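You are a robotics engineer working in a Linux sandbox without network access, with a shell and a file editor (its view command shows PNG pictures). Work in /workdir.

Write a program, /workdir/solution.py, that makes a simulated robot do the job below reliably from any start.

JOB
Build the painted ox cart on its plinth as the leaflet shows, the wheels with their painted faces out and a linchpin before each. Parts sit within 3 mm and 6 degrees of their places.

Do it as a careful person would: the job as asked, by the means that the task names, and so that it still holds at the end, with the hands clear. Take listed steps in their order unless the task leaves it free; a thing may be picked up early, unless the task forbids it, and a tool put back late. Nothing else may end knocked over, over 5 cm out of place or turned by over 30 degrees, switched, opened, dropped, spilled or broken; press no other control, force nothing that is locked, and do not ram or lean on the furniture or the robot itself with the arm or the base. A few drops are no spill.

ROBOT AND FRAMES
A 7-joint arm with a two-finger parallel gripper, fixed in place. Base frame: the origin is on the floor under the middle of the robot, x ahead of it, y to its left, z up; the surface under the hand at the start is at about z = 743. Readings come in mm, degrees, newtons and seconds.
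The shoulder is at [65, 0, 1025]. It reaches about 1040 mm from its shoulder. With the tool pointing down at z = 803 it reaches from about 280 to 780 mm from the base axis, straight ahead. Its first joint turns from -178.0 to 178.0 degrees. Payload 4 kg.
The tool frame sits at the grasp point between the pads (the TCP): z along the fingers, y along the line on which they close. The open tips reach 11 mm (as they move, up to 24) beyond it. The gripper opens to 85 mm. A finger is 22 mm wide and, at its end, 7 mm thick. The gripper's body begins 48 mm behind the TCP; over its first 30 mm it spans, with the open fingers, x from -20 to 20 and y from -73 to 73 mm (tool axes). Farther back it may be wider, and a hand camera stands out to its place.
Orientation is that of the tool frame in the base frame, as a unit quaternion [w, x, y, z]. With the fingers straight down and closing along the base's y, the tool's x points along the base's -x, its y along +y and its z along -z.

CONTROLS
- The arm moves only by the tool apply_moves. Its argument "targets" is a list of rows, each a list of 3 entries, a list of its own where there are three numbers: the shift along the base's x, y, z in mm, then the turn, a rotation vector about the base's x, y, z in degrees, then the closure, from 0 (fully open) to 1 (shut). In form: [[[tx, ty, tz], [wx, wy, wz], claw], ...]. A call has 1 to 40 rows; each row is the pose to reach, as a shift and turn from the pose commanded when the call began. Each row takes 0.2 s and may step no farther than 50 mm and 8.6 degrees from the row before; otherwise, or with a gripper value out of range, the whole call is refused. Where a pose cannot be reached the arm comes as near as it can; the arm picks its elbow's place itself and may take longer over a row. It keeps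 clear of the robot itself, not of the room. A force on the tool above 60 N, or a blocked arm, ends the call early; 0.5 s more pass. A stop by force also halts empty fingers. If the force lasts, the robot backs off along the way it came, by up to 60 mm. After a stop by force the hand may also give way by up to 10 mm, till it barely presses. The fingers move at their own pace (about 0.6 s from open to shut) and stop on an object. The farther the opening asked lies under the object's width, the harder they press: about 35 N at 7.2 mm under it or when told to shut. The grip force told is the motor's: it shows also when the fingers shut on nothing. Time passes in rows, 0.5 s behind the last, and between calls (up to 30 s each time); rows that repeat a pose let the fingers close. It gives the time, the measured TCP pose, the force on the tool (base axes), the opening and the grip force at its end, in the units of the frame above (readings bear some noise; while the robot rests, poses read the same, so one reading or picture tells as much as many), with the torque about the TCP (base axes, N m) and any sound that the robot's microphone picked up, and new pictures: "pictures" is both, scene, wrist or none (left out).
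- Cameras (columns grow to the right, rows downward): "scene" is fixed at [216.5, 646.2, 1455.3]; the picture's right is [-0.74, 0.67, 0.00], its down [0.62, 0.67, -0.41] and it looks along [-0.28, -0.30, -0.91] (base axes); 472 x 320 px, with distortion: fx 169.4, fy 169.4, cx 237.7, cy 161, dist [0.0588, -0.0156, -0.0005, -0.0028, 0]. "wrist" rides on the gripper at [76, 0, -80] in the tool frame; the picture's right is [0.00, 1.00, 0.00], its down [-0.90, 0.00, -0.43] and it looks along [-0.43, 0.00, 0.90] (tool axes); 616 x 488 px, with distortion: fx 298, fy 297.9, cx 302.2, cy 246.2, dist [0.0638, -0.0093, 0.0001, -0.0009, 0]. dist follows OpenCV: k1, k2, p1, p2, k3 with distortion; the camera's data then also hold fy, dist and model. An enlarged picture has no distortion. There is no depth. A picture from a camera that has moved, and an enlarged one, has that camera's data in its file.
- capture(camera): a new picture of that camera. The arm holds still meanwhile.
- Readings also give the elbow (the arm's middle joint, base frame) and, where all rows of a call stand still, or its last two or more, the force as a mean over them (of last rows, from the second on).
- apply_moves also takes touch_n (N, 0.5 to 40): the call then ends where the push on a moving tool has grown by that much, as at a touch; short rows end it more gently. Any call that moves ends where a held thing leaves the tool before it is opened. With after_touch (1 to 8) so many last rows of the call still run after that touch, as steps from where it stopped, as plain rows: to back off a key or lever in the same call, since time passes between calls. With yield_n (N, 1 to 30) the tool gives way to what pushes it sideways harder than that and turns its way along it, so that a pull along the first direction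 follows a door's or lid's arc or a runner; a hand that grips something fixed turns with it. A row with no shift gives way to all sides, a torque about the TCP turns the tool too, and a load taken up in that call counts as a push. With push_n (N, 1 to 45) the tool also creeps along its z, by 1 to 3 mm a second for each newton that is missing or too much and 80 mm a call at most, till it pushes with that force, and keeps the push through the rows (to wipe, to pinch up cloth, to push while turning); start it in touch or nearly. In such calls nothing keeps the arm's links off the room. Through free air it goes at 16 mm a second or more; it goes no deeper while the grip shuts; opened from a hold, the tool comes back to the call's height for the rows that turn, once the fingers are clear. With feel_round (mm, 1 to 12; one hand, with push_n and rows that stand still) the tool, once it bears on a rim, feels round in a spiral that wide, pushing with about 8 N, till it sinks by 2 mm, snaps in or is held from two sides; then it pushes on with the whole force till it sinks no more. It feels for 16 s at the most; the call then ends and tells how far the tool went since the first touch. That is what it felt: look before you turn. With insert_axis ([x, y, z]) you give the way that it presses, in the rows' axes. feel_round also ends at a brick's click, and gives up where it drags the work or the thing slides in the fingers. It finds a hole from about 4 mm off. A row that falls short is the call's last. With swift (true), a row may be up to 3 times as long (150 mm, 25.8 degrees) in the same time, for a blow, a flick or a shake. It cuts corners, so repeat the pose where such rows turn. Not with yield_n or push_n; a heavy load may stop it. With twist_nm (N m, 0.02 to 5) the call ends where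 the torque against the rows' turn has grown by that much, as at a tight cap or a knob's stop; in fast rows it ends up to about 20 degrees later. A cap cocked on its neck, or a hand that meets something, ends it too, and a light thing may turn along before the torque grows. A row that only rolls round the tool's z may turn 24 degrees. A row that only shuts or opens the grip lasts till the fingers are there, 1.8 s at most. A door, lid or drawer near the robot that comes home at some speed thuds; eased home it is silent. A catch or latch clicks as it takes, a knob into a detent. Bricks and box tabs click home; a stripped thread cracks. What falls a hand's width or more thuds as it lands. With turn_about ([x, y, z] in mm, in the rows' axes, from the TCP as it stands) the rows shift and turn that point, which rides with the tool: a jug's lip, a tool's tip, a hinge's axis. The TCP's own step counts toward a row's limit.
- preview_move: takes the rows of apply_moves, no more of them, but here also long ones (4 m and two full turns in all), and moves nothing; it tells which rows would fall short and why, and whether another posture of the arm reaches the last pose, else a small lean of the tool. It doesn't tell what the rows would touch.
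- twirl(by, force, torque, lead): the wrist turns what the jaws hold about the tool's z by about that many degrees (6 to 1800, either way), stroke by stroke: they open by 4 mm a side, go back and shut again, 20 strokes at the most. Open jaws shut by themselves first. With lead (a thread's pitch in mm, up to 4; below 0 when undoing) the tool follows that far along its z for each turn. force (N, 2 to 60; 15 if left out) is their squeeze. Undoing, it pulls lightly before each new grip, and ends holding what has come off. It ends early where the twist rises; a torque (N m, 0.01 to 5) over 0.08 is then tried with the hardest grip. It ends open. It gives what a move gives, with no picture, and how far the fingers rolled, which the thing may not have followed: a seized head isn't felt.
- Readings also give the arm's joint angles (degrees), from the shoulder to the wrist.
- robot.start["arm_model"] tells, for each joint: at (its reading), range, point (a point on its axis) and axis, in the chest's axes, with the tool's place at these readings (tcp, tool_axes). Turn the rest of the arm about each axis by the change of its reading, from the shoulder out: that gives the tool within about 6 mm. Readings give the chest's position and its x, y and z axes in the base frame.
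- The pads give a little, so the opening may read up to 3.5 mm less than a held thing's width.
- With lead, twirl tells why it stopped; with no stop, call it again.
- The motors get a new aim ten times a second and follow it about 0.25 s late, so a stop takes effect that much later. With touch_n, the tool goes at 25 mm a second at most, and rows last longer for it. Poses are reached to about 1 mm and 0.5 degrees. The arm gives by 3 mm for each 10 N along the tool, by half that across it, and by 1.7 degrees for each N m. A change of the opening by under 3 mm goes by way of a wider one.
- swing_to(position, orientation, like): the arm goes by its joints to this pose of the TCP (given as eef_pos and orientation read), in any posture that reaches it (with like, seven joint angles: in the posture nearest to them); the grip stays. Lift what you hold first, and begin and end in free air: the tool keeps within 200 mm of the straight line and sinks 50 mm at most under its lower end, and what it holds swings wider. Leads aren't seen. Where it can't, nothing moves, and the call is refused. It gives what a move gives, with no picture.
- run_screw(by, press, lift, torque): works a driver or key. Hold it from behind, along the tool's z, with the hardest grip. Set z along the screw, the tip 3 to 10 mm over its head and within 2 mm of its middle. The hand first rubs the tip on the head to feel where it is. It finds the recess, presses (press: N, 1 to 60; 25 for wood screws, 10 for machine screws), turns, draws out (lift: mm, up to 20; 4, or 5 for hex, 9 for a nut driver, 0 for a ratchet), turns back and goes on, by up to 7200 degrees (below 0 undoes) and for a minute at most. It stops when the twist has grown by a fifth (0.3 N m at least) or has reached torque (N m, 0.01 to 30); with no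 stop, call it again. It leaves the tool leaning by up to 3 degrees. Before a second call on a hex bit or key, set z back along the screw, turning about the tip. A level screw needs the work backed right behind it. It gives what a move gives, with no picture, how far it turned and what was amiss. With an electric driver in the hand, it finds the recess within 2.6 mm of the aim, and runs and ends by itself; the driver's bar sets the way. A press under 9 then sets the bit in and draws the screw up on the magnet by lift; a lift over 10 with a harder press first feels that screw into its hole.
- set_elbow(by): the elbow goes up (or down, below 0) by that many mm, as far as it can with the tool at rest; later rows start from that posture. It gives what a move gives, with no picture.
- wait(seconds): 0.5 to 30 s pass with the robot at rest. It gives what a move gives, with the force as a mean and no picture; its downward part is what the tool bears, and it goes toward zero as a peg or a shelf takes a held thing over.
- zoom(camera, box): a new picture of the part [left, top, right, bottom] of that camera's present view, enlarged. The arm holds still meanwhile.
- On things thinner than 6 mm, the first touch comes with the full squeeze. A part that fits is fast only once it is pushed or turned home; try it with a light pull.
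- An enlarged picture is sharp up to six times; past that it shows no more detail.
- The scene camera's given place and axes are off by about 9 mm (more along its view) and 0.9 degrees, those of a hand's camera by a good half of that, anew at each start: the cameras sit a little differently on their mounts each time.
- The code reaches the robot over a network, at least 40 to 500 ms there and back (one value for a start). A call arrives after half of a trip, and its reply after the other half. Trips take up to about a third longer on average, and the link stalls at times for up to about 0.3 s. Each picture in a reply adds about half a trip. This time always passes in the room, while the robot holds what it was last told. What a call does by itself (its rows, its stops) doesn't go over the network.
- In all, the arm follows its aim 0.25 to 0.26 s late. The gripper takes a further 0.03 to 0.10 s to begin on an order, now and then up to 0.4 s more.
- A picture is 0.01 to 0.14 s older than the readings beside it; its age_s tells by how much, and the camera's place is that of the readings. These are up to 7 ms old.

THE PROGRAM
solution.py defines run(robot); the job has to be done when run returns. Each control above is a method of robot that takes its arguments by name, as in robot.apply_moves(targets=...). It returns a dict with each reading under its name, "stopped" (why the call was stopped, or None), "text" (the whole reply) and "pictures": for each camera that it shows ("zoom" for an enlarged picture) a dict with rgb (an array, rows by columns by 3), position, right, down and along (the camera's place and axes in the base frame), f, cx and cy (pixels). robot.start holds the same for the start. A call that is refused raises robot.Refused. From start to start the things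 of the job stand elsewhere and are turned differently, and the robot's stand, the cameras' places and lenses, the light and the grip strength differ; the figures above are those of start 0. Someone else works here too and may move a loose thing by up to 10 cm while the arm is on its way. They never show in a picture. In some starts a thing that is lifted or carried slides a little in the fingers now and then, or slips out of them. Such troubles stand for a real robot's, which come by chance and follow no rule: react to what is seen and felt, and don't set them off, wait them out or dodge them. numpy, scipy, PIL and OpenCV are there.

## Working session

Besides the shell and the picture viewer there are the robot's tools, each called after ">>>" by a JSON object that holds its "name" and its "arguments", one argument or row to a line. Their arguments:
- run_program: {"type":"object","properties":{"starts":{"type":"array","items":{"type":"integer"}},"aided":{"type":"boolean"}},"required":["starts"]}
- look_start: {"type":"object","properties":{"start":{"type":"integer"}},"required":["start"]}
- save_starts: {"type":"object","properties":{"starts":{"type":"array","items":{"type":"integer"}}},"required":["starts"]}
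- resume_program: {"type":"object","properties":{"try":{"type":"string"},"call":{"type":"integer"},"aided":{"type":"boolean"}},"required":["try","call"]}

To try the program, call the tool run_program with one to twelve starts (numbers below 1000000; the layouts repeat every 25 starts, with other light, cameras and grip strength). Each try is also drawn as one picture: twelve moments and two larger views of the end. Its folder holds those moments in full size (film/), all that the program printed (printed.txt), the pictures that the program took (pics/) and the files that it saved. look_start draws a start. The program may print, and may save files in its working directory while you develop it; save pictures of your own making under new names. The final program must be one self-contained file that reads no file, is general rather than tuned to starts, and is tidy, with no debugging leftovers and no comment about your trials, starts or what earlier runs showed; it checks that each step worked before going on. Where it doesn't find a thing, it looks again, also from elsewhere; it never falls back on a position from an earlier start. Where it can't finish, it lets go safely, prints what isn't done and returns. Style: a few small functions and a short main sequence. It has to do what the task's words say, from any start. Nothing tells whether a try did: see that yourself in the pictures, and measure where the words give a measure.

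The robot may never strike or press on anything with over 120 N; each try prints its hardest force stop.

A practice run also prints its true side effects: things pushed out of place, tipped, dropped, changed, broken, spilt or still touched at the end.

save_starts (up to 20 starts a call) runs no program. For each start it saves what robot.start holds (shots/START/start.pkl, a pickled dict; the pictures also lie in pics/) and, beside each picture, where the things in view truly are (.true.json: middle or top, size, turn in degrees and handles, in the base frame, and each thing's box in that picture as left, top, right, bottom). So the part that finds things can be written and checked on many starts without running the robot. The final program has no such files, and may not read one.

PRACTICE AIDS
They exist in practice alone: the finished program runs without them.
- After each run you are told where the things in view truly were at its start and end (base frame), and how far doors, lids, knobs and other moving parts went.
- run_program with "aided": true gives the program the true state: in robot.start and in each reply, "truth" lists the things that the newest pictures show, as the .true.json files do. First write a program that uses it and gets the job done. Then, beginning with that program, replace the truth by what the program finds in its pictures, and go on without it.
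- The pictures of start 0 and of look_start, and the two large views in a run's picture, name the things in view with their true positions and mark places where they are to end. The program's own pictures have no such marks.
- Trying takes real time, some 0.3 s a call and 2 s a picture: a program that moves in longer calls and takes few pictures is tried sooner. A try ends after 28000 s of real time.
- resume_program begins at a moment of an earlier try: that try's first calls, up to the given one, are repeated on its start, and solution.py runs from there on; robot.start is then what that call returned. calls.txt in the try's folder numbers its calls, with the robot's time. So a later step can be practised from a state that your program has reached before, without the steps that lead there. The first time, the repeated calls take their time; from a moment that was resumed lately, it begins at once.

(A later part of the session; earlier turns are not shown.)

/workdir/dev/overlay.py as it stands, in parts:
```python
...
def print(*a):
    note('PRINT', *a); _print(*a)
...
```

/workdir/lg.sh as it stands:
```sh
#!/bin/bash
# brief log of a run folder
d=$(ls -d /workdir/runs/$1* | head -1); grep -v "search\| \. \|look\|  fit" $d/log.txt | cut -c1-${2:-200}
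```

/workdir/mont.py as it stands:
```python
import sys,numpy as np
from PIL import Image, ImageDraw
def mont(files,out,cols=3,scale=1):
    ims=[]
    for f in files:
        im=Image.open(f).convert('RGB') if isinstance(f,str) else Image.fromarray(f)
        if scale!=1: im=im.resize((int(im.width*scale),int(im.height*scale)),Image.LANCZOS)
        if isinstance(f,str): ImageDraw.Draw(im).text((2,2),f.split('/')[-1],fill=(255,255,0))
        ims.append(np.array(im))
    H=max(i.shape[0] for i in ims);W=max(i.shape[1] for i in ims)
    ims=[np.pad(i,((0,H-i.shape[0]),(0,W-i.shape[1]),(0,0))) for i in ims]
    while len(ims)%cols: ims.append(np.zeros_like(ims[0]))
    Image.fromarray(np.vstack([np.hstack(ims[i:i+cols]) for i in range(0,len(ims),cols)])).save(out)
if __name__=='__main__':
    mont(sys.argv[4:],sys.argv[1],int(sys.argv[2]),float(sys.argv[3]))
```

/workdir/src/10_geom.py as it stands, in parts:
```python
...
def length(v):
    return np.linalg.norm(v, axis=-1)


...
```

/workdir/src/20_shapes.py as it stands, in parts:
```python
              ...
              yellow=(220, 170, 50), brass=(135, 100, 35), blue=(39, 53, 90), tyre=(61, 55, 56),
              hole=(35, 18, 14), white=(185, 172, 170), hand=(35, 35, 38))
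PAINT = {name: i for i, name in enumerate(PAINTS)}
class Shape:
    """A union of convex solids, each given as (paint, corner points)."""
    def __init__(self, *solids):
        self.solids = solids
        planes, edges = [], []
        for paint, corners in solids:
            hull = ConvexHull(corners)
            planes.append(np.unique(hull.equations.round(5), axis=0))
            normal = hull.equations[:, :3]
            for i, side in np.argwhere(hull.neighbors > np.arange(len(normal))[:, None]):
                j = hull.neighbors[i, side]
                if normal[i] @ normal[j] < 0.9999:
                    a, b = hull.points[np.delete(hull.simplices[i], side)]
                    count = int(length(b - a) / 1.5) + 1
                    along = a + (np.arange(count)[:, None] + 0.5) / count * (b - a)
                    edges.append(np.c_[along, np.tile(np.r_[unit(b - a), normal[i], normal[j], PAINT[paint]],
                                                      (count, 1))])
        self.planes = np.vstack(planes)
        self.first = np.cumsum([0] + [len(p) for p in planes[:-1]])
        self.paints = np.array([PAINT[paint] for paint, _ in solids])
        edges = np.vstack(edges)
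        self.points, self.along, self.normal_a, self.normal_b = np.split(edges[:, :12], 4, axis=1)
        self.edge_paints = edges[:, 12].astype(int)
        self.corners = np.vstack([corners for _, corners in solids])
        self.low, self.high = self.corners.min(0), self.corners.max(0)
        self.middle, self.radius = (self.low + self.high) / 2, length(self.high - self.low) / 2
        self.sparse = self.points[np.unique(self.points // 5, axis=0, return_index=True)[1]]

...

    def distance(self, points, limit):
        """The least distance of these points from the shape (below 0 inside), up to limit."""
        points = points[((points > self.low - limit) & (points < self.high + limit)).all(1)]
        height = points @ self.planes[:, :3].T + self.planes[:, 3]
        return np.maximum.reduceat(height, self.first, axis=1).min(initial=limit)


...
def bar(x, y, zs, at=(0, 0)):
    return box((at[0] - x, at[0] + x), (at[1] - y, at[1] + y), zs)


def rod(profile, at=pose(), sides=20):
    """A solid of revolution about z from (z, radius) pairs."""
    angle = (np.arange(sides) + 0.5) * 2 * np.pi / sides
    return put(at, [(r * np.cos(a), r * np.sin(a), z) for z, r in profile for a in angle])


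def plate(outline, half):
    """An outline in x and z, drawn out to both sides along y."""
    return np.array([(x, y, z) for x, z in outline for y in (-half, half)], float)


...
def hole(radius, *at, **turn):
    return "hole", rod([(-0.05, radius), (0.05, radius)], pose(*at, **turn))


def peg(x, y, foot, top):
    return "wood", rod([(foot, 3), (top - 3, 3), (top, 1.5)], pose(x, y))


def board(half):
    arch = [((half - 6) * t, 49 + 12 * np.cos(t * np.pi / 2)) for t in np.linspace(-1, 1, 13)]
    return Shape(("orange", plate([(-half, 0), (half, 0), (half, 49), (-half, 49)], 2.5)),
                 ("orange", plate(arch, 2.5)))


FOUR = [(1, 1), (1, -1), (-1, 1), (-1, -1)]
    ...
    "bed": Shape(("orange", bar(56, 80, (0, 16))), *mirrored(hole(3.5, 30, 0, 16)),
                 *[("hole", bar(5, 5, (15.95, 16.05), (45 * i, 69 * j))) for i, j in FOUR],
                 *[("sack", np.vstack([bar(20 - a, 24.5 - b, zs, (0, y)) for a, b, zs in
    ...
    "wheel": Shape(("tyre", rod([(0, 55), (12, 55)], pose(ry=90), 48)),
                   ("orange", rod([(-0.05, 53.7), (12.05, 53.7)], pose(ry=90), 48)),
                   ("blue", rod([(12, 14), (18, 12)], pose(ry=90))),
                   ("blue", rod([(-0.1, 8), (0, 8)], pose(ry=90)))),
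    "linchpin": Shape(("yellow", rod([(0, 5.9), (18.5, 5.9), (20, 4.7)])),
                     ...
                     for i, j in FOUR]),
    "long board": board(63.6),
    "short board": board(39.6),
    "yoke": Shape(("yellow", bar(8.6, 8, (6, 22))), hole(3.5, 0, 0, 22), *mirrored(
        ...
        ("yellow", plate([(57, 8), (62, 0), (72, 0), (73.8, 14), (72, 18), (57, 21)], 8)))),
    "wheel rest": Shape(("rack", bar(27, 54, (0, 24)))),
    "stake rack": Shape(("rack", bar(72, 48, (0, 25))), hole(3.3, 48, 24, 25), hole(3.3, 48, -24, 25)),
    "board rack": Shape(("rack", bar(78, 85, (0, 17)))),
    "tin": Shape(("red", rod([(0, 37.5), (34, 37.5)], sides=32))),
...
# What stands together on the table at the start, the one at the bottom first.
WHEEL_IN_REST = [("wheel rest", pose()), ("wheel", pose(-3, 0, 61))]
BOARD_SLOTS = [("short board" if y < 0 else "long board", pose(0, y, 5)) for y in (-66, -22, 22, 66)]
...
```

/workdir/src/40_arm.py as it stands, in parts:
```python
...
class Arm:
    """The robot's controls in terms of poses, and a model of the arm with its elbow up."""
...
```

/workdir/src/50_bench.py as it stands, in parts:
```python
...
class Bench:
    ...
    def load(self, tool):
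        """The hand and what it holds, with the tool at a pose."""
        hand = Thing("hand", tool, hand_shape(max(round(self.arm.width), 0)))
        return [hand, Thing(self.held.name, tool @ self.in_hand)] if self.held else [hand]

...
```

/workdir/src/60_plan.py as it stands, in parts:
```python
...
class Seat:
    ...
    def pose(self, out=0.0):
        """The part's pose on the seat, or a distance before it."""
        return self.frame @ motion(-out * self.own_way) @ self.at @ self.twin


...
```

```bash
cd /workdir && ls runs/020_start7 runs/020_start7/film; ./lg.sh 020_start7 220 | tail -60; cat shots/0/pics/000_wrist.true.json | head -60
```

```text
runs/020_start7:
calls.txt
film
film.png
log.txt
pics
printed.txt
rec.pkl
solution.py

runs/020_start7/film:
00_0s.png
01_46s.png
02_102s.png
03_128s.png
04_163s.png
05_214s.png
06_289s.png
07_358s.png
08_443s.png
09_546s.png
10_674s.png
11_838s.png
 321.5 c145 gap -1.01 -0.73 [-0.7 -0.6 0.3 | -0.1 -0.4 0.1]
 326.6 c149 confirm 0.83 0.96 [-0.7 -0.3 0.1 | -0.1 0.1 -0.1]
 326.6 c149 plan wheel 0.69 [553.8 0.7 871.9 | 180.0 0.0 -124.8] 12 28 [0.0 0.0 0.0 | 0.0 0.0 0.0] True
 365.3 c170      TEXT time: 365.3 / eef_pos: [443.0, 341.6, 886.2] / orientation: [0.0, 0.918, 0.397, -0.009] / ft_force: [-1.1, 0.3, 0.0] / mean force: [-0.72, 0.75, -0.08] / ft_torque: [0.01, 0.0, -0.02] / gripper_widt
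 365.3 c171 gap 37.07 22.80 [22.8 -0.9 0.5 | 0.2 -0.8 -0.7]
 373.7 c174      TEXT time: 373.7 / eef_pos: [451.1, 333.7, 886.2] / orientation: [0.004, 0.915, 0.403, -0.004] / ft_force: [-0.1, 0.6, -1.6] / mean force: [-1.24, 0.67, 0.08] / ft_torque: [0.02, 0.01, -0.03] / gripper_w
 373.7 c175 gap 23.09 10.44 [10.4 -0.7 0.0 | 0.2 -0.1 -0.0]
 378.7 c178 gap -0.26 -0.38 [-0.4 -1.2 0.8 | -0.2 -0.4 -0.0]
 383.9 c182 confirm 0.95 1.27 [-0.5 -0.6 0.7 | -0.2 0.1 -0.1]
 383.9 c182 plan linchpin 7.75 [192.3 300.2 770.9 | -180.0 40.0 -31.3] 12 28 [0.0 0.0 -0.0 | -0.0 0.0 -0.0] True
 437.4 c205      TEXT time: 437.4 / eef_pos: [580.9, 207.9, 843.7] / orientation: [-0.368, 0.455, 0.782, 0.215] / ft_force: [0.7, -0.2, 0.2] / mean force: [-0.02, -0.43, 2.19] / ft_torque: [-0.01, 0.0, -0.02] / gripper_w
 437.4 c206 gap 2.30 1.63 [-0.5 -1.3 1.6 | 0.2 0.5 1.5]
 442.8 c210 confirm 1.00 2.17 [-0.6 -1.4 1.3 | 0.2 0.2 1.9]
 442.8 c210 plan linchpin 7.12 [346.3 361.7 770.9 | 180.0 -40.0 93.8] 12 28 [0.0 0.0 0.0 | -0.0 0.0 0.0] True
 487.1 c235      TEXT time: 487.1 / eef_pos: [428.4, 355.0, 844.5] / orientation: [0.401, 0.325, 0.842, -0.155] / ft_force: [0.4, -0.3, 1.5] / mean force: [-0.41, 0.31, 0.72] / ft_torque: [-0.05, 0.03, 0.03] / gripper_wi
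 487.1 c236 gap 16.46 -0.14 [-1.7 0.0 -0.1 | -0.0 0.1 0.6]
 492.4 c240 confirm 0.83 1.94 [-1.7 0.1 0.7 | -0.0 0.2 0.6]
 492.4 c240 plan stake 0.00 [146.4 436.3 827.8 | 180.0 -0.0 -36.2] 18 34 [0.0 0.0 0.0 | 0.0 0.0 0.0] True
 536.1 c264 gap -1.38 -1.99 [-1.4 1.1 -2.0 | -0.3 0.1 0.3]
 541.9 c268 confirm 0.94 2.01 [-1.3 -0.0 -1.3 | 0.1 -0.2 0.0]
 541.9 c268 plan stake 0.00 [118.1 397.2 827.8 | 180.0 -0.0 -36.2] 18 34 [-0.0 0.0 0.0 | 0.0 0.0 0.0] True
 576.5 c289 gap 0.09 0.50 [0.5 -0.1 0.5 | -0.0 -0.1 -0.0]
 582.2 c293 confirm 0.96 0.95 [0.4 0.1 0.7 | 0.1 -0.5 -0.0]
 582.2 c293 plan stake 0.00 [108.4 464.5 827.8 | 180.0 0.0 -36.2] 18 34 [0.0 0.0 0.0 | 0.0 0.0 0.0] True
 617.8 c314 gap -1.75 -1.63 [0.4 0.0 -1.6 | -0.4 -0.1 -0.4]
 623.3 c318 confirm 0.88 1.41 [-0.7 -0.4 -0.8 | -0.3 -0.3 -0.2]
 623.3 c318 plan stake 0.00 [80.2 426.3 827.8 | 180.0 0.0 -36.2] 18 34 [0.0 0.0 0.0 | 0.0 0.0 -0.0] True
 657.9 c339 gap 0.29 0.70 [0.1 0.1 0.7 | 0.0 0.2 -0.0]
 663.6 c343 confirm 0.90 0.94 [-0.1 0.2 0.8 | 0.0 -0.2 -0.3]
 663.6 c343 plan long board 0.00 [319.1 576.0 815.8 | 180.0 0.0 -54.7] 5 21 [0.0 0.0 0.0 | 0.0 0.0 -0.0] True
 707.1 c365 gap 1.14 -0.18 [-1.0 1.0 -0.2 | -0.1 0.7 -0.1]
 712.5 c369 confirm 0.95 1.35 [-0.8 0.2 -0.3 | 0.0 0.7 0.1]
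 712.5 c369 plan long board 0.00 [354.6 600.7 815.8 | 180.0 0.0 -54.6] 5 21 [0.0 -0.0 0.0 | 0.0 0.0 0.0] True
 776.5 c391      TEXT time: 776.5 / eef_pos: [473.4, 316.0, 939.0] / orientation: [0.008, 0.919, 0.394, -0.026] / ft_force: [-0.6, -0.7, 3.6] / mean force: [0.01, 0.08, 2.25] / ft_torque: [-0.05, 0.01, 0.05] / gripper_wi
 776.5 c392 gap 12.42 7.68 [0.6 1.2 7.7 | -0.0 0.0 -0.2]
 797.0 c395      TEXT time: 797.0 / eef_pos: [470.8, 316.4, 938.7] / orientation: [0.01, 0.914, 0.406, -0.025] / ft_force: [-0.1, -1.1, 2.8] / mean force: [-0.01, -1.36, 2.12] / ft_torque: [-0.09, -0.02, 0.0] / gripper_w
 797.0 c396 gap 7.67 5.23 [3.0 2.2 5.2 | -0.4 -2.8 0.2]
 803.2 c397 PRINT Setback: the long board does not go home.
 807.5 c400      TEXT time: 807.5 / eef_pos: [421.3, 361.7, 1028.1] / orientation: [0.016, 0.913, 0.405, -0.048] / ft_force: [0.4, 0.4, 0.0] / ft_torque: [-0.01, 0.01, 0.04] / gripper_width: 0.1 / grasp_force: 29.0 / joi
 807.5 c400 PRINT Setback: a swing was stopped: the held thing left the tool; the commanded pose is now the measured one.
 808.9 c401 DROPPED long board
 808.9 c401 PRINT Looking for the long board.
 816.2 c405 PRINT Setback: there is no grip that brings the long board to its seat.
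 820.7 c406 PRINT Setback: there is no grip that brings the long board to its seat.
 824.3 c407 PRINT Setback: there is no grip that brings the long board to its seat.
 827.8 c408 PRINT Setback: there is no grip that brings the long board to its seat.
 831.2 c409 PRINT Setback: there is no grip that brings the long board to its seat.
 834.6 c410 PRINT Setback: there is no grip that brings the long board to its seat.
 838.1 c411 Traceback (most recent call last):
  File "solution.py", line 1431, in run
    try: _run(robot)
         ~~~~^^^^^^^
  File "solution.py", line 1361, in run
    mount(bench, *step)
    ~~~~~^^^^^^^^^^^^^^
  File "solution.py", line 1354, in mount
    raise Setback(f"the {name} could not be seated")
<run_path>.Setback: the long board could not be seated

 838.1 c411 cpu 120.22
{"time_s": 0.0, "things": [{"name": "cart plinth", "centre": [322.0, 379.0, 805.0], "size": [176.0, 315.0, 123.0], "yaw": -44.0, "tilt": 0, "foot_top_z": [743.0, 866.0], "box": [198, 241, 401, 418]}, {"name": "cart axle", "centre": [580.0, 370.0, 760.0], "size": [192.0, 20.0, 34.0], "yaw": -129.0, "tilt": 0, "foot_top_z": [743.0, 777.0], "box": [259, 405, 321, 443]}, {"name": "cart pole", "centre": [415.0, 294.0, 750.0], "size": [16.0, 295.0, 14.0], "yaw": -42.0, "tilt": 0, "foot_top_z": [743.0, 757.0], "box": [198, 325, 317, 410]}, {"name": "cart bed", "centre": [599.0, 81.0, 768.0], "size": [112.0, 160.0, 50.0], "yaw": 64.0, "tilt": 0, "foot_top_z": [743.0, 793.0], "box": [166, 412, 200, 456]}, {"name": "cart wheel", "centre": [163.0, 495.0, 804.0], "size": [110.0, 110.0, 18.0], "yaw": 130.0, "tilt": 90, "foot_top_z": [749.0, 859.0], "box": [358, 233, 410, 300]}, {"name": "cart wheel", "centre": [414.0, 140.0, 804.0], "size": [110.0, 110.0, 18.0], "yaw": 156.0, "tilt": 90,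 "foot_top_z": [749.0, 859.0], "box": [158, 375, 197, 428]}, {"name": "linchpin", "centre": [181.0, 406.0, 749.0], "size": [12.0, 12.0, 38.0], "yaw": -133.0, "tilt": 90, "foot_top_z": [743.0, 755.0], "box": [312, 249, 331, 267]}, {"name": "linchpin", "centre": [250.0, 523.0, 749.0], "size": [12.0, 12.0, 38.0], "yaw": 61.0, "tilt": 90, "foot_top_z": [743.0, 755.0], "box": [380, 291, 393, 306]}, {"name": "grooved stake", "centre": [-39.0, 535.0, 796.0], "size": [18.0, 18.0, 84.0], "yaw": -29.0, "tilt": 0, "foot_top_z": [754.0, 838.0], "box": [426, 89, 474, 117]}, {"name": "grooved stake", "centre": [-16.0, 577.0, 796.0], "size": [18.0, 18.0, 84.0], "yaw": -29.0, "tilt": 0, "foot_top_z": [754.0, 838.0], "box": [457, 112, 510, 141]}, {"name": "grooved stake", "centre": [4.0, 512.0, 796.0], "size": [18.0, 18.0, 84.0], "yaw": -29.0, "tilt": 0, "foot_top_z": [754.0, 838.0], "box": [401, 131, 441, 159]}, {"name": "grooved stake", "centre": [27.0, 554.0, 796.0], "size": [18.0, 18.0, 84.0], "yaw": -29.0, "tilt": 0, "foot_top_z": [754.0, 838.0], "box": [431, 149, 476, 180]}, {"name": "long cart board", "centre": [125.0, 715.0, 778.0], "size": [128.0, 5.0, 61.0], "yaw": -32.0, "tilt": 0, "foot_top_z": [748.0, 809.0], "box": [502, 190, 609, 276]}, {"name": "short cart board", "centre": [78.0, 641.0, 778.0], "size": [80.0, 5.0, 61.0], "yaw": -32.0, "tilt": 0, "foot_top_z": [748.0, 809.0], "box": [471, 170, 541, 232]}, {"name": "long cart board", "centre": [148.0, 753.0, 778.0], "size": [128.0, 5.0, 61.0], "yaw": -32.0, "tilt": 0, "foot_top_z": [748.0, 809.0], "box": [524, 207, 621, 291]}, {"name": "short cart board", "centre": [101.0, 678.0, 778.0], "size": [80.0, 5.0, 61.0], "yaw": -32.0, "tilt": 0, "foot_top_z": [748.0, 809.0], "box": [494, 188, 567, 248]}]}
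```

View /workdir/runs/020_start7/film.png

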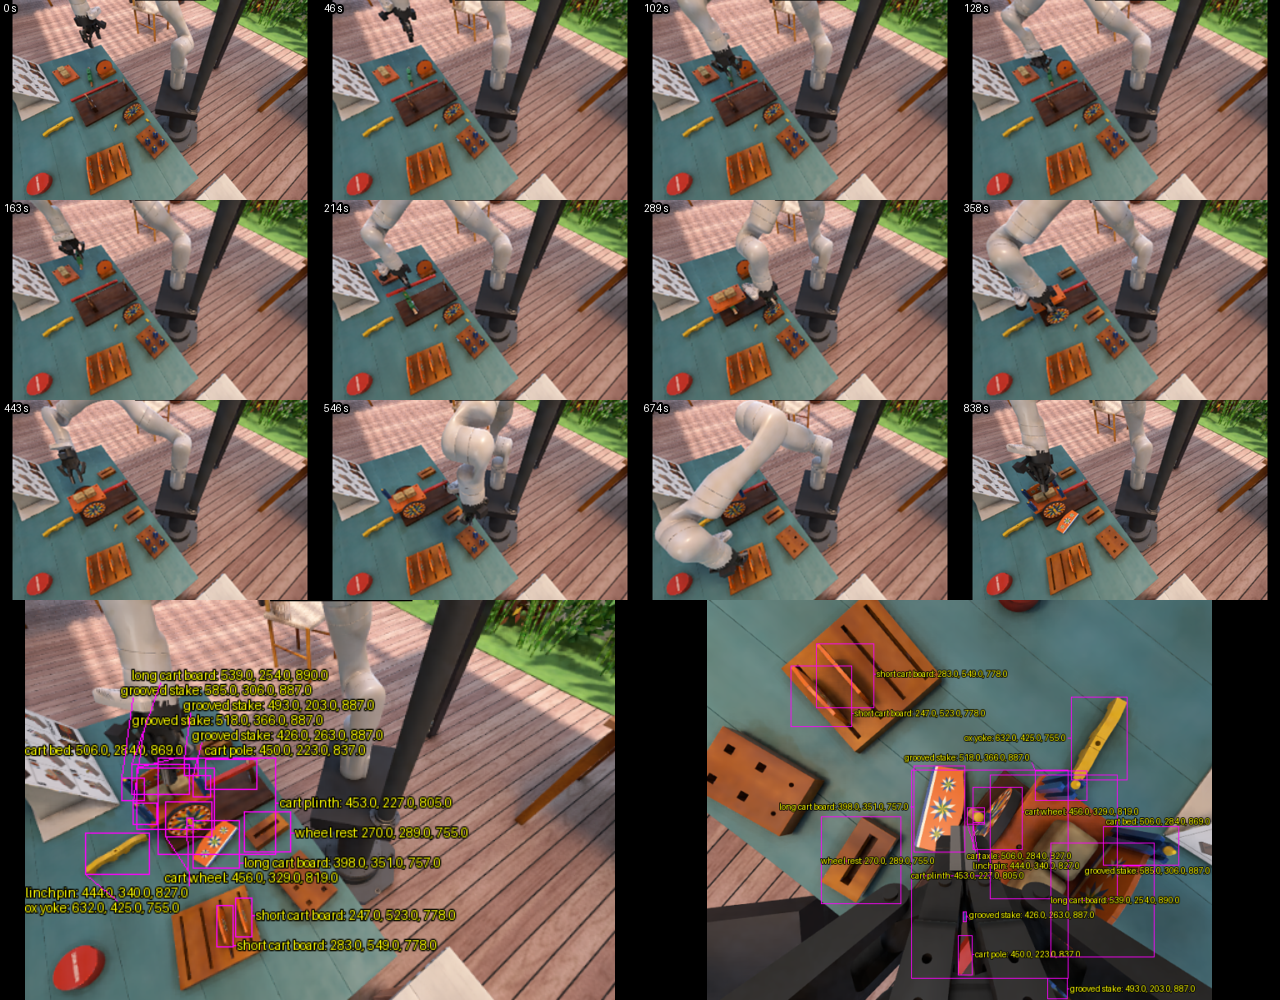

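```bash
cd /workdir && sed -n '/c369 plan/,/c401 DROPPED/p' runs/020_start7/log.txt | cut -c1-230 | grep -v TEXT
```

```text
 712.5 c369 plan long board 0.00 [354.6 600.7 815.8 | 180.0 0.0 -54.6] 5 21 [0.0 -0.0 0.0 | 0.0 0.0 0.0] True
 717.7 c370    . swing   [489.7 443.8 980.1 | -179.9 -0.5 -3.4] e [-0.   0.6 -0.2] w21.1 F [-0.4, -0.6, 0.3] 
 722.1 c371    . swing   [354.8 600.9 973.8 | -179.9 -0.2 -54.5] e [0.2 0.2 0.3] w21.1 F [0.8, 1.2, 0.6] 
 723.6 c372    . apply (4, [0.0, 0.0, -69.8], 0.75)  [354.0 600.5 904.3 | -180.0 -0.3 -54.5] e [-0.6 -0.2  0.6] w21.1 F [-0.7, 0.5, 0.5] 
 723.6 c373   look 100
 723.6 c373      fit [100] board rack 4 q 0.94 n 290 [-0.53 -0.05  0.    0.    0.   -0.05]
 723.6 c373      fit [100] long board 1 q 0.88 n 17 [0.25 0.25 0.   0.   0.   0.06]
 725.6 c374    . apply (4, [-0.2, 0.1, -62.0], 0.75)  [355.1 601.8 841.6 | -180.0 -0.3 -54.5] e [ 0.7  0.9 -0.1] w21.1 F [0.3, -0.5, 0.5] 
 725.6 c375   look 101
 725.6 c375      fit [101] board rack 4 q 0.81 n 337 [-0.07 -0.42  0.    0.    0.   -0.03]
 725.6 c375      fit [100, 101] board rack 4 q 0.90 n 623 [0.15 0.23 0.   0.   0.   0.06]
 725.6 c375      fit [100, 101] long board 1 q 0.87 n 46 [-0.05  0.1   0.    0.    0.   -0.02]
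 727.0 c376    . apply (1, [0.0, -0.1, -4.0], 0.75)  [354.9 601.7 837.6 | -180.0 -0.3 -54.5] e [ 0.5  0.9 -0.1] w21.1 F [0.5, -0.7, 0.2] 
 729.3 c377    . apply (8, [-0.0, 0.0, -21.9], 0.75) {'touch_n': 4.0} [354.1 600.7 816.9 | -180.0 -0.3 -54.5] e [-0.3 -0.1  1.1] w21.1 F [0.2, 0.0, 0.1] 
 730.9 c378    . apply (2, [0.0, 0.0, 0.0], 1.0)  [354.1 600.7 817.2 | -180.0 -0.3 -54.5] e [-0.3 -0.1  1.4] w4.8 F [-0.8, -0.3, 0.2] 
 733.0 c379    . apply (7, [0.0, 0.0, 25.0], 1.0)  [354.3 600.4 841.9 | -179.9 -0.2 -54.5] e [-0.1 -0.4  1.1] w4.8 F [-0.3, 0.4, 0.6] 
 734.1 c380    . apply (1, [0.0, 0.0, 19.9], 1.0)  [355.3 600.4 861.0 | -180.0 -0.3 -54.5] e [ 0.9 -0.4  0.3] w4.8 F [-0.9, 0.2, -0.3] 
 736.6 c381    . apply (8, [-4.4, -9.0, 155.9], 1.0)  [350.0 591.4 1016.3 | -180.0 -0.3 -54.5] e [-0.  -0.4 -0.3] w4.8 F [0.0, -0.6, 0.6] 
 743.5 c382    . swing   [421.2 362.0 1021.3 | -179.9 -0.0 47.4] e [-0.3 -0.4 -0.3] w4.8 F [0.6, -0.2, -0.8] 
 743.5 c383   look 102
 743.5 c383      fit [102] long board 1 q 0.74 n 69 [ 0.75 -0.37  1.13 -0.2   2.12 -0.09]
 743.5 c383      fit [102] plinth 13 q 0.76 n 685 [-0.05  0.48  0.    0.    0.   -0.16]
 743.5 c383      fit [102] bed 1 q 0.83 n 200 [-0.02  0.13  0.    0.    0.    0.29]
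 746.1 c384    . apply (4, [51.9, -47.3, -8.9], 1.0)  [472.9 315.3 1013.0 | -180.0 2.1 47.4] e [-0.5  0.2  0.2] w4.8 F [0.6, 0.2, 0.7] 
 747.1 c385    . apply (1, [-0.1, 0.1, -12.0], 1.0)  [472.8 315.9 1000.7 | -179.9 2.2 47.4] e [-0.4  0.7 -0.1] w4.8 F [0.4, -0.1, 0.3] 
 747.1 c386   look 103
 747.1 c386      fit [103] long board 1 q 0.74 n 42 [ 0.77 -0.1   0.62 -0.04  0.94  0.18]
 747.1 c386      fit [103] plinth 13 q 0.81 n 645 [ 0.07 -0.27  0.    0.    0.   -0.02]
 747.1 c386      fit [102, 103] plinth 13 q 0.77 n 1325 [-0.08  0.14  0.    0.    0.   -0.03]
 747.1 c386      fit [102, 103] bed 1 q 0.81 n 427 [-0.06  0.1   0.    0.    0.    0.07]
 749.4 c387    . apply (1, [-0.1, -0.6, -6.4], 1.0)  [473.3 315.2 994.7 | -179.7 3.2 47.9] e [0.1 0.6 0.3] w4.8 F [0.3, 0.3, -0.6] 
 749.4 c388   look 104
 749.4 c388      fit [104] long board 1 q 0.77 n 83 [ 0.34 -0.28  0.68  0.02  0.65 -0.1 ]
 749.4 c388      fit [104] plinth 13 q 0.77 n 664 [0.09 0.17 0.   0.   0.   0.06]
 749.4 c388      fit [102, 103, 104] plinth 13 q 0.78 n 1985 [-0.08 -0.14  0.    0.    0.   -0.05]
 749.4 c388      fit [103, 104] bed 1 q 0.81 n 468 [-0.   -0.01  0.    0.    0.   -0.01]
 751.8 c389    . apply (1, [-0.1, -0.7, -1.3], 1.0)  [473.3 314.5 993.6 | -179.7 3.2 47.9] e [0.3 0.6 0.5] w4.8 F [0.4, 0.0, -0.5] 
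 759.1 c390    . apply (40, [0.0, 0.0, -65.5], 1.0) {'touch_n': 3} [473.6 314.8 942.5 | -179.7 2.9 47.8] e [ 0.6  0.9 14.9] w4.8 F [0.2, 0.7, 0.7] stopped in row 33: the force on the tool changed by as much as was asked; t
 776.5 c391    . apply (2, [0.0, 0.0, 0.0], 1.0) {'push_n': 2.5, 'feel_round': 3, 'insert_axis': [0.0, 0.0, -0.9999999999999941]} [473.4 316.0 939.0 | -179.7 3.1 46.4] e [ 0.4  2.1 -3.5] w4.8 F [-0.6, -0.7, 3.6] 
 776.5 c392   look 105
 776.5 c392      fit [105] long board 1 q 0.86 n 35 [-0.1  -0.2   1.22 -0.13 -0.66 -0.09]
 776.5 c392      fit [105] plinth 13 q 0.70 n 721 [-0.39  0.69  0.    0.    0.   -0.64]
 776.5 c392      fit [105] bed 1 q 0.64 n 240 [-0.32 -0.12  0.    0.    0.   -0.21]
 776.5 c392 gap 12.42 7.68 [0.6 1.2 7.7 | -0.0 0.0 -0.2]
 778.4 c393    . apply (1, [0.4, 2.1, -1.0], 1.0)  [473.8 317.2 938.9 | -179.9 3.4 47.2] e [ 0.4  1.2 -2.6] w5.2 F [-1.3, -2.6, 5.8] 
 779.6 c394    . apply (10, [0.0, 0.0, -12.7], 1.0) {'touch_n': 3} [473.6 317.5 939.0 | -180.0 3.5 47.2] e [ 0.2  1.5 10.2] w4.7 F [-0.2, -1.4, 0.4] stopped in row 3: the force on the tool changed by as much as was asked; th
 797.0 c395    . apply (2, [0.0, 0.0, 0.0], 1.0) {'push_n': 2.5, 'feel_round': 3, 'insert_axis': [0.0, 0.0, -0.9999999999999938]} [470.8 316.4 938.7 | -179.9 3.1 47.9] e [-2.6  0.4 -0.3] w5.2 F [-0.1, -1.1, 2.8] 
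 797.0 c396   look 106
 797.0 c396      fit [106] long board 1 q 0.79 n 29 [ 0.51  0.    2.26 -0.19  2.88  0.06]
 797.0 c396      fit [106] plinth 13 q 0.62 n 698 [ 0.55 -0.39  0.    0.    0.    1.01]
 797.0 c396      fit [106] bed 1 q 0.64 n 247 [-0.03 -0.01  0.    0.    0.    0.03]
 797.0 c396 gap 7.67 5.23 [3.0 2.2 5.2 | -0.4 -2.8 0.2]
 803.2 c397    . apply (22, [0.0, 0.0, 64.8], 1.0) {'touch_n': 15} [471.6 316.5 1002.6 | -179.7 2.9 48.8] e [-1.8  0.5 -1.2] w5.2 F [-1.3, -0.2, -0.1] 
 803.2 c397 PRINT Setback: the long board does not go home.
 804.6 c398    . apply (3, [0.0, 0.0, 0.0], 1.0)  [471.7 316.5 1002.2 | -179.7 2.9 48.8] e [-1.7  0.5 -1.6] w5.2 F [0.8, -0.2, 0.4] 
 805.8 c399    . apply (2, [0.0, 0.0, 21.9], 1.0)  [470.2 316.9 1024.0 | -179.7 2.9 48.8] e [-3.2  0.9 -1.7] w5.2 F [0.6, 0.7, -0.9] 
 807.5 c400    . swing   [421.3 361.7 1028.1 | -179.4 5.8 47.9] e [-0.2 -0.4  0.5] w0.1 F [0.4, 0.4, 0.0] the held thing left the tool; the commanded pose is now the measured one
 807.5 c400 PRINT Setback: a swing was stopped: the held thing left the tool; the commanded pose is now the measured one.
 808.9 c401    . apply (3, [0.0, 0.0, 0.0], 1.0)  [421.4 361.7 1028.0 | -179.4 5.8 47.9] e [ 0.1  0.  -0.1] w0.1 F [-0.6, -0.5, -0.4] 
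 808.9 c401 DROPPED long board
```

```bash
cd /workdir && cp -r src old/src_020 && python - <<'E'
import re
p='src/20_shapes.py'; s=open(p).read()
s=s.replace('''hole=(35, 18, 14), white=(185, 172, 170), hand=(35, 35, 38))''','''hole=(35, 18, 14), white=(185, 172, 170), hand=(35, 35, 38), motley=(150, 120, 90))''')
s=s.replace('''        self.solids = solids
        planes, edges = [], []
''','''        planes, edges, self.faces = [], [], []
''')
s=s.replace('''            normal = hull.equations[:, :3]
''','''            normal = hull.equations[:, :3]
            self.faces += zip(hull.points[hull.simplices], normal, itertools.repeat(PAINT[paint]))
''')
s=s.replace('''if normal[i] @ normal[j] < 0.9999:''','''if normal[i] @ normal[j] < 0.9999 and paint != "motley":''')
s=s.replace('''    def distance(self, points, limit):
        """The least distance of these points from the shape (below 0 inside), up to limit."""
        points = points[((points > self.low - limit) & (points < self.high + limit)).all(1)]
        height = points @ self.planes[:, :3].T + self.planes[:, 3]
        return np.maximum.reduceat(height, self.first, axis=1).min(initial=limit)
''','''    def heights(self, points):
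        """How far each point is from the shape (below 0 inside)."""
        return np.maximum.reduceat(points @ self.planes[:, :3].T + self.planes[:, 3], self.first, axis=1).min(1)

    def distance(self, points, limit):
        """The least distance of these points from the shape, up to limit."""
        near = ((points > self.low - limit) & (points < self.high + limit)).all(1)
        return self.heights(points[near]).min(initial=limit)

    @cached_property
    def skin(self):
        """Points strewn evenly over the outside, about the middle: their places, normals and paints."""
        triangles, normals, paints = map(np.array, zip(*self.faces))
        area = length(np.cross(triangles[:, 1] - triangles[:, 0], triangles[:, 2] - triangles[:, 0]))
        face = np.searchsorted(np.cumsum(area) / area.sum(), (np.arange(6000) + 0.5) / 6000)
        points = np.einsum("ij,ijk->ik", np.random.default_rng(0).dirichlet([1, 1, 1], 6000), triangles[face])
        outer = np.flatnonzero(self.heights(points + 0.02 * normals[face]) > 0)
        outer = outer[np.linspace(0, len(outer) - 1, 240).astype(int)]
        return np.float32(points[outer] - self.middle), np.float32(normals[face[outer]]), paints[face[outer]]
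''')
s=s.replace('''def peg(x, y, foot, top):''','''def slot(x, y, z, at=(0, 0)):
    return "hole", bar(x, y, (z - 0.05, z + 0.05), at)


def peg(x, y, foot, top):''')
a=s.index('def board(half):'); b=s.index('FOUR =')
s=s[:a]+'''def board(half, flowers):
    arch = [((half - 6) * t, 50 + 12 * np.cos(t * np.pi / 2)) for t in np.linspace(-1, 1, 13)]
    stripes = [(paint, bar(half, 2.5, zs)) for paint, zs in (("blue", (0, 4)), ("white", (4, 8)), ("orange", (8, 50)))]
    return Shape(*stripes, ("orange", plate(arch, 2.5)),
                 *[("motley", rod([(-2.55, r), (2.55, r)], pose(x, 0, 30.5, rx=90), 10)) for x, r in flowers])


'''+s[b:]
s=s.replace('''*[("hole", bar(5, 5, (15.95, 16.05), (45 * i, 69 * j))) for i, j in FOUR],''','''*[slot(5, 5, 16, (45 * i, 69 * j)) for i, j in FOUR],''')
s=s.replace('''                   ("orange", rod([(-0.05, 53.7), (12.05, 53.7)], pose(ry=90), 48)),
''','''                   ("orange", rod([(-0.05, 53.7), (12.05, 53.7)], pose(ry=90), 48)),
                   ("motley", rod([(12, 50), (12.1, 50)], pose(ry=90))),
''')
s=s.replace('''board(63.6),''','''board(63.6, [(0, 19), (39, 12), (-39, 12)]),''').replace('''board(39.6),''','''board(39.8, [(0, 19)]),''')
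s=s.replace('''Shape(("rack", bar(27, 54, (0, 24)))),''','''Shape(("rack", bar(29, 54.5, (0, 24))), slot(7, 40, 24)),''')
s=s.replace('''hole(3.3, 48, 24, 25), hole(3.3, 48, -24, 25)),''','''hole(3.3, 48, 24, 25), hole(3.3, 48, -24, 25),
                        *[slot(6, 6, 25, (24 * i - 24, 24 * j)) for i, j in FOUR]),''')
s=s.replace('''Shape(("rack", bar(78, 85, (0, 17)))),''','''Shape(("rack", bar(78, 85, (0, 17))), *[slot(67.3, 3.3, 17, (0, y)) for y in (-66, -22, 22, 66)]),''')
s=s.replace('("wheel", pose(-3, 0, 61))','("wheel", pose(-6, 0, 61))')
open(p,'w').write(s)
E
grep -h "left the tool" -B1 runs/*/log.txt | grep -v TEXT | grep "left the tool" | grep -v PRINT | cut -c1-150 | head -40; python - <<'E'
import json,glob
seen={}
for f in glob.glob('/workdir/shots/*/pics/*.true.json'):
    for t in json.load(open(f))['things']: seen[t['name']]=t['size']
print(seen)
E
cd dev; python - <<'E'
from util import *
a=Arm(FakeRobot); print(a.links,a.limits,a.shoulder)
E
```

```text
 209.1 c96     . swing   [600.9 -158.8 937.5 | 179.9 -0.1 -41.6] e [  22.  -160.     0.5] w0.3 F [1.7, 4.3, 1.0] the held thing left the tool; the com
 209.1 c96  setback a swing was stopped: the held thing left the tool; the commanded pose is now the measured one
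 104.5 c37     . swing   [490.0 -369.0 916.9 | -179.8 -0.1 84.9] e [ -17.9 -165.4   -6.6] w0.0 F [0.2, 0.1, 0.0] the held thing left the tool; the com
 104.5 c37  setback a swing was stopped: the held thing left the tool; the commanded pose is now the measured one
1479.2 c646    . swing   [399.0 402.5 1126.4 | 179.9 -25.3 50.0] e [-148.8  205.5    0.1] w0.1 F [0.5, -0.7, -0.5] the held thing left the tool; the c
 127.1 c36     . apply (5, [0.0, 0.0, 93.1], 1.0)  [648.6 54.6 823.8 | -179.9 -0.2 122.6] e [ -0.3   0.1 -92.9] w0.1 F [-0.5, -0.5, 0.5] stopped in ro
 807.5 c400    . swing   [421.3 361.7 1028.1 | -179.4 5.8 47.9] e [-0.2 -0.4  0.5] w0.1 F [0.4, 0.4, 0.0] the held thing left the tool; the commanded 
 122.5 c54     . apply (6, [0.0, 0.0, 115.0], 1.0)  [590.7 257.0 811.2 | -179.9 -0.4 41.8] e [  1.7   1.  -99. ] w0.1 F [0.1, 0.3, 1.5] stopped in row
 284.9 c127    . apply (9, [-40.0, -30.0, 0.0], 1.0)  [619.8 222.4 912.0 | -179.9 -0.1 43.1] e [ 8.8  6.4 -0.1] w0.1 F [0.9, 0.1, -0.4] stopped in row
 336.3 c152    . apply (6, [0.0, 0.0, 115.0], 1.0)  [636.2 236.2 925.6 | 179.8 -0.4 40.2] e [1.2 0.2 1.5] w0.0 F [-0.5, 1.1, 0.0] stopped in row 6: th
 388.2 c177    . apply (6, [0.0, 0.0, 115.0], 1.0)  [591.1 201.9 913.3 | 180.0 0.0 37.9] e [0.1 0.9 1.2] w0.0 F [0.6, 0.7, 0.2] stopped in row 6: the 
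  96.2 c48     . apply (6, [0.0, 0.0, 116.9], 0.53)  [577.3 243.6 834.4 | 177.8 -1.4 49.8] e [  2.8   1.7 -95.6] w40.0 F [0.9, 0.8, 0.1] stopped in ro
 155.7 c80     . apply (6, [0.0, 0.0, 112.1], 0.53)  [576.6 242.0 873.5 | 179.9 0.0 51.2] e [ -0.3  -0.2 -56.5] w40.3 F [-0.3, -0.8, 2.0] stopped in r
 180.0 c96     . apply (3, [0.0, 0.0, 8.7], 1.0)  [681.3 252.1 803.0 | -179.9 0.1 66.7] e [-0.7  0.1 -6.1] w0.1 F [0.1, -0.4, -0.2] stopped in row 3: 
 194.5 c105    . apply (9, [0.6, -2.1, -32.2], 1.0)  [588.1 234.6 830.7 | 179.6 -0.1 51.6] e [ 3.1 -1.4 35.5] w0.0 F [-2.4, -1.0, 4.6] stopped in row 
 212.8 c116    . apply (9, [-40.0, -30.0, 0.0], 1.0)  [691.4 247.8 911.5 | -179.8 0.0 68.1] e [40.4 29.8 -0.6] w0.0 F [0.6, 0.1, -0.2] stopped in row 
 106.3 c48     . apply (7, [0.0, 0.0, 124.5], 0.53)  [520.6 244.9 827.6 | 179.6 -0.1 44.9] e [  -0.8   -0.5 -102.4] w40.6 F [0.6, 0.0, 0.8] stopped in
 173.6 c80     . apply (7, [0.0, 0.0, 120.4], 0.53)  [520.5 245.7 837.1 | -179.9 -0.6 45.0] e [  0.6  -0.9 -92.9] w40.3 F [0.4, -0.9, 3.3] stopped in 
 313.3 c152    . apply (6, [0.0, 0.0, -110.0], 1.0)  [494.3 -368.8 899.5 | 180.0 0.2 -90.8] e [-0.7  0.2 97.4] w0.2 F [-0.6, 0.1, -2.7] stopped in row
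 328.8 c161    . apply (10, [-0.8, 1.8, -36.0], 1.0)  [525.9 -231.0 831.1 | 179.3 -0.1 -3.9] e [ 0.9 -6.  35.9] w0.0 F [-2.1, -0.3, 5.4] stopped in ro
 360.5 c177    . apply (9, [0.0, 0.0, -33.0], 1.0) {'touch_n': 4.0} [498.4 -394.6 813.6 | 179.8 -0.0 -90.8] e [ 1.4 -0.6 32.5] w0.3 F [-0.1, 0.4, 1.1]
 408.1 c201    . apply (9, [0.0, 0.0, -33.0], 1.0) {'touch_n': 4.0} [497.7 -394.3 797.4 | 179.8 -0.0 -91.1] e [-0.3  0.7 28.3] w0.0 F [-0.1, 0.0, 0.0]
 328.2 c137    . apply (4, [-0.1, -1.2, -14.6], 1.0)  [502.4 -144.3 809.4 | 179.6 -0.3 2.9] e [ 0.4 -1.3 14.2] w31.0 F [-0.8, -0.5, 2.7] stopped in ro
 389.9 c161    . apply (5, [0.7, -1.1, -18.0], 1.0)  [503.8 -142.1 814.3 | 179.7 -0.2 3.0] e [ 0.8 -2.1 19.1] w27.7 F [0.0, -0.1, 2.7] stopped in row 
 102.4 c48     . apply (7, [0.0, 0.0, 129.8], 0.53)  [514.7 321.8 833.6 | -179.9 -0.6 54.0] e [  0.7   1.8 -96.4] w40.5 F [0.2, 0.2, 2.3] stopped in r
 167.5 c80     . apply (7, [0.0, 0.0, 121.9], 0.53)  [512.2 329.8 833.1 | 179.7 -0.3 53.7] e [  0.7   2.1 -96.9] w40.0 F [1.3, -1.1, 2.0] stopped in r
 101.7 c48     . apply (7, [0.0, 0.0, 129.8], 0.53)  [519.5 -213.1 825.6 | -179.9 0.0 -7.1] e [   0.5   -1.1 -104.4] w40.2 F [0.5, -0.3, -0.3] stopped
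 164.0 c80     . apply (7, [0.0, 0.0, 125.2], 0.53)  [517.6 -208.8 827.5 | 179.7 -0.1 -7.0] e [  -0.4    0.8 -102.5] w39.6 F [1.0, -0.3, -1.2] stopped
 426.7 c174    . apply (6, [0.0, 0.0, 115.0], 1.0)  [565.7 154.6 795.4 | 179.8 -0.3 46.1] e [   1.7    0.6 -114.8] w0.0 F [0.4, -0.3, 2.3] stopped in 
 485.2 c199    . apply (6, [0.0, 0.0, 115.0], 1.0)  [564.6 153.2 796.8 | -180.0 -0.3 45.8] e [   0.6    0.2 -113.4] w0.1 F [-0.5, 0.4, 1.3] stopped in
 117.1 c48     . apply (6, [0.0, 0.0, 117.4], 0.53)  [644.8 196.9 835.2 | 177.4 -1.0 45.8] e [  1.2  -0.9 -94.8] w40.2 F [-0.6, -0.8, -0.7] stopped in
 195.9 c80     . apply (6, [0.0, 0.0, 114.7], 0.53)  [657.7 189.2 846.1 | 178.7 -1.4 48.6] e [  2.   -0.1 -83.9] w40.2 F [0.4, -0.2, 2.8] stopped in r
{'cart plinth': [176.0, 315.0, 123.0], 'cart axle': [192.0, 20.0, 34.0], 'cart pole': [16.0, 295.0, 14.0], 'cart bed': [112.0, 160.0, 50.0], 'cart wheel': [110.0, 110.0, 18.0], 'linchpin': [12.0, 12.0, 38.0], 'grooved stake': [18.0, 18.0, 84.0], 'long cart board': [128.0, 5.0, 61.0], 'short cart board': [80.0, 5.0, 61.0], 'ox yoke': [148.0, 16.0, 25.0]}
[420.8  314.41 309.5 ] [[-167.  167.]
 [-118.  118.]
 [-167.  167.]
 [  19.  141.]
 [-167.  167.]
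 [-109.  109.]
 [-167.  167.]] [  59.9    0.  1024.7]
```

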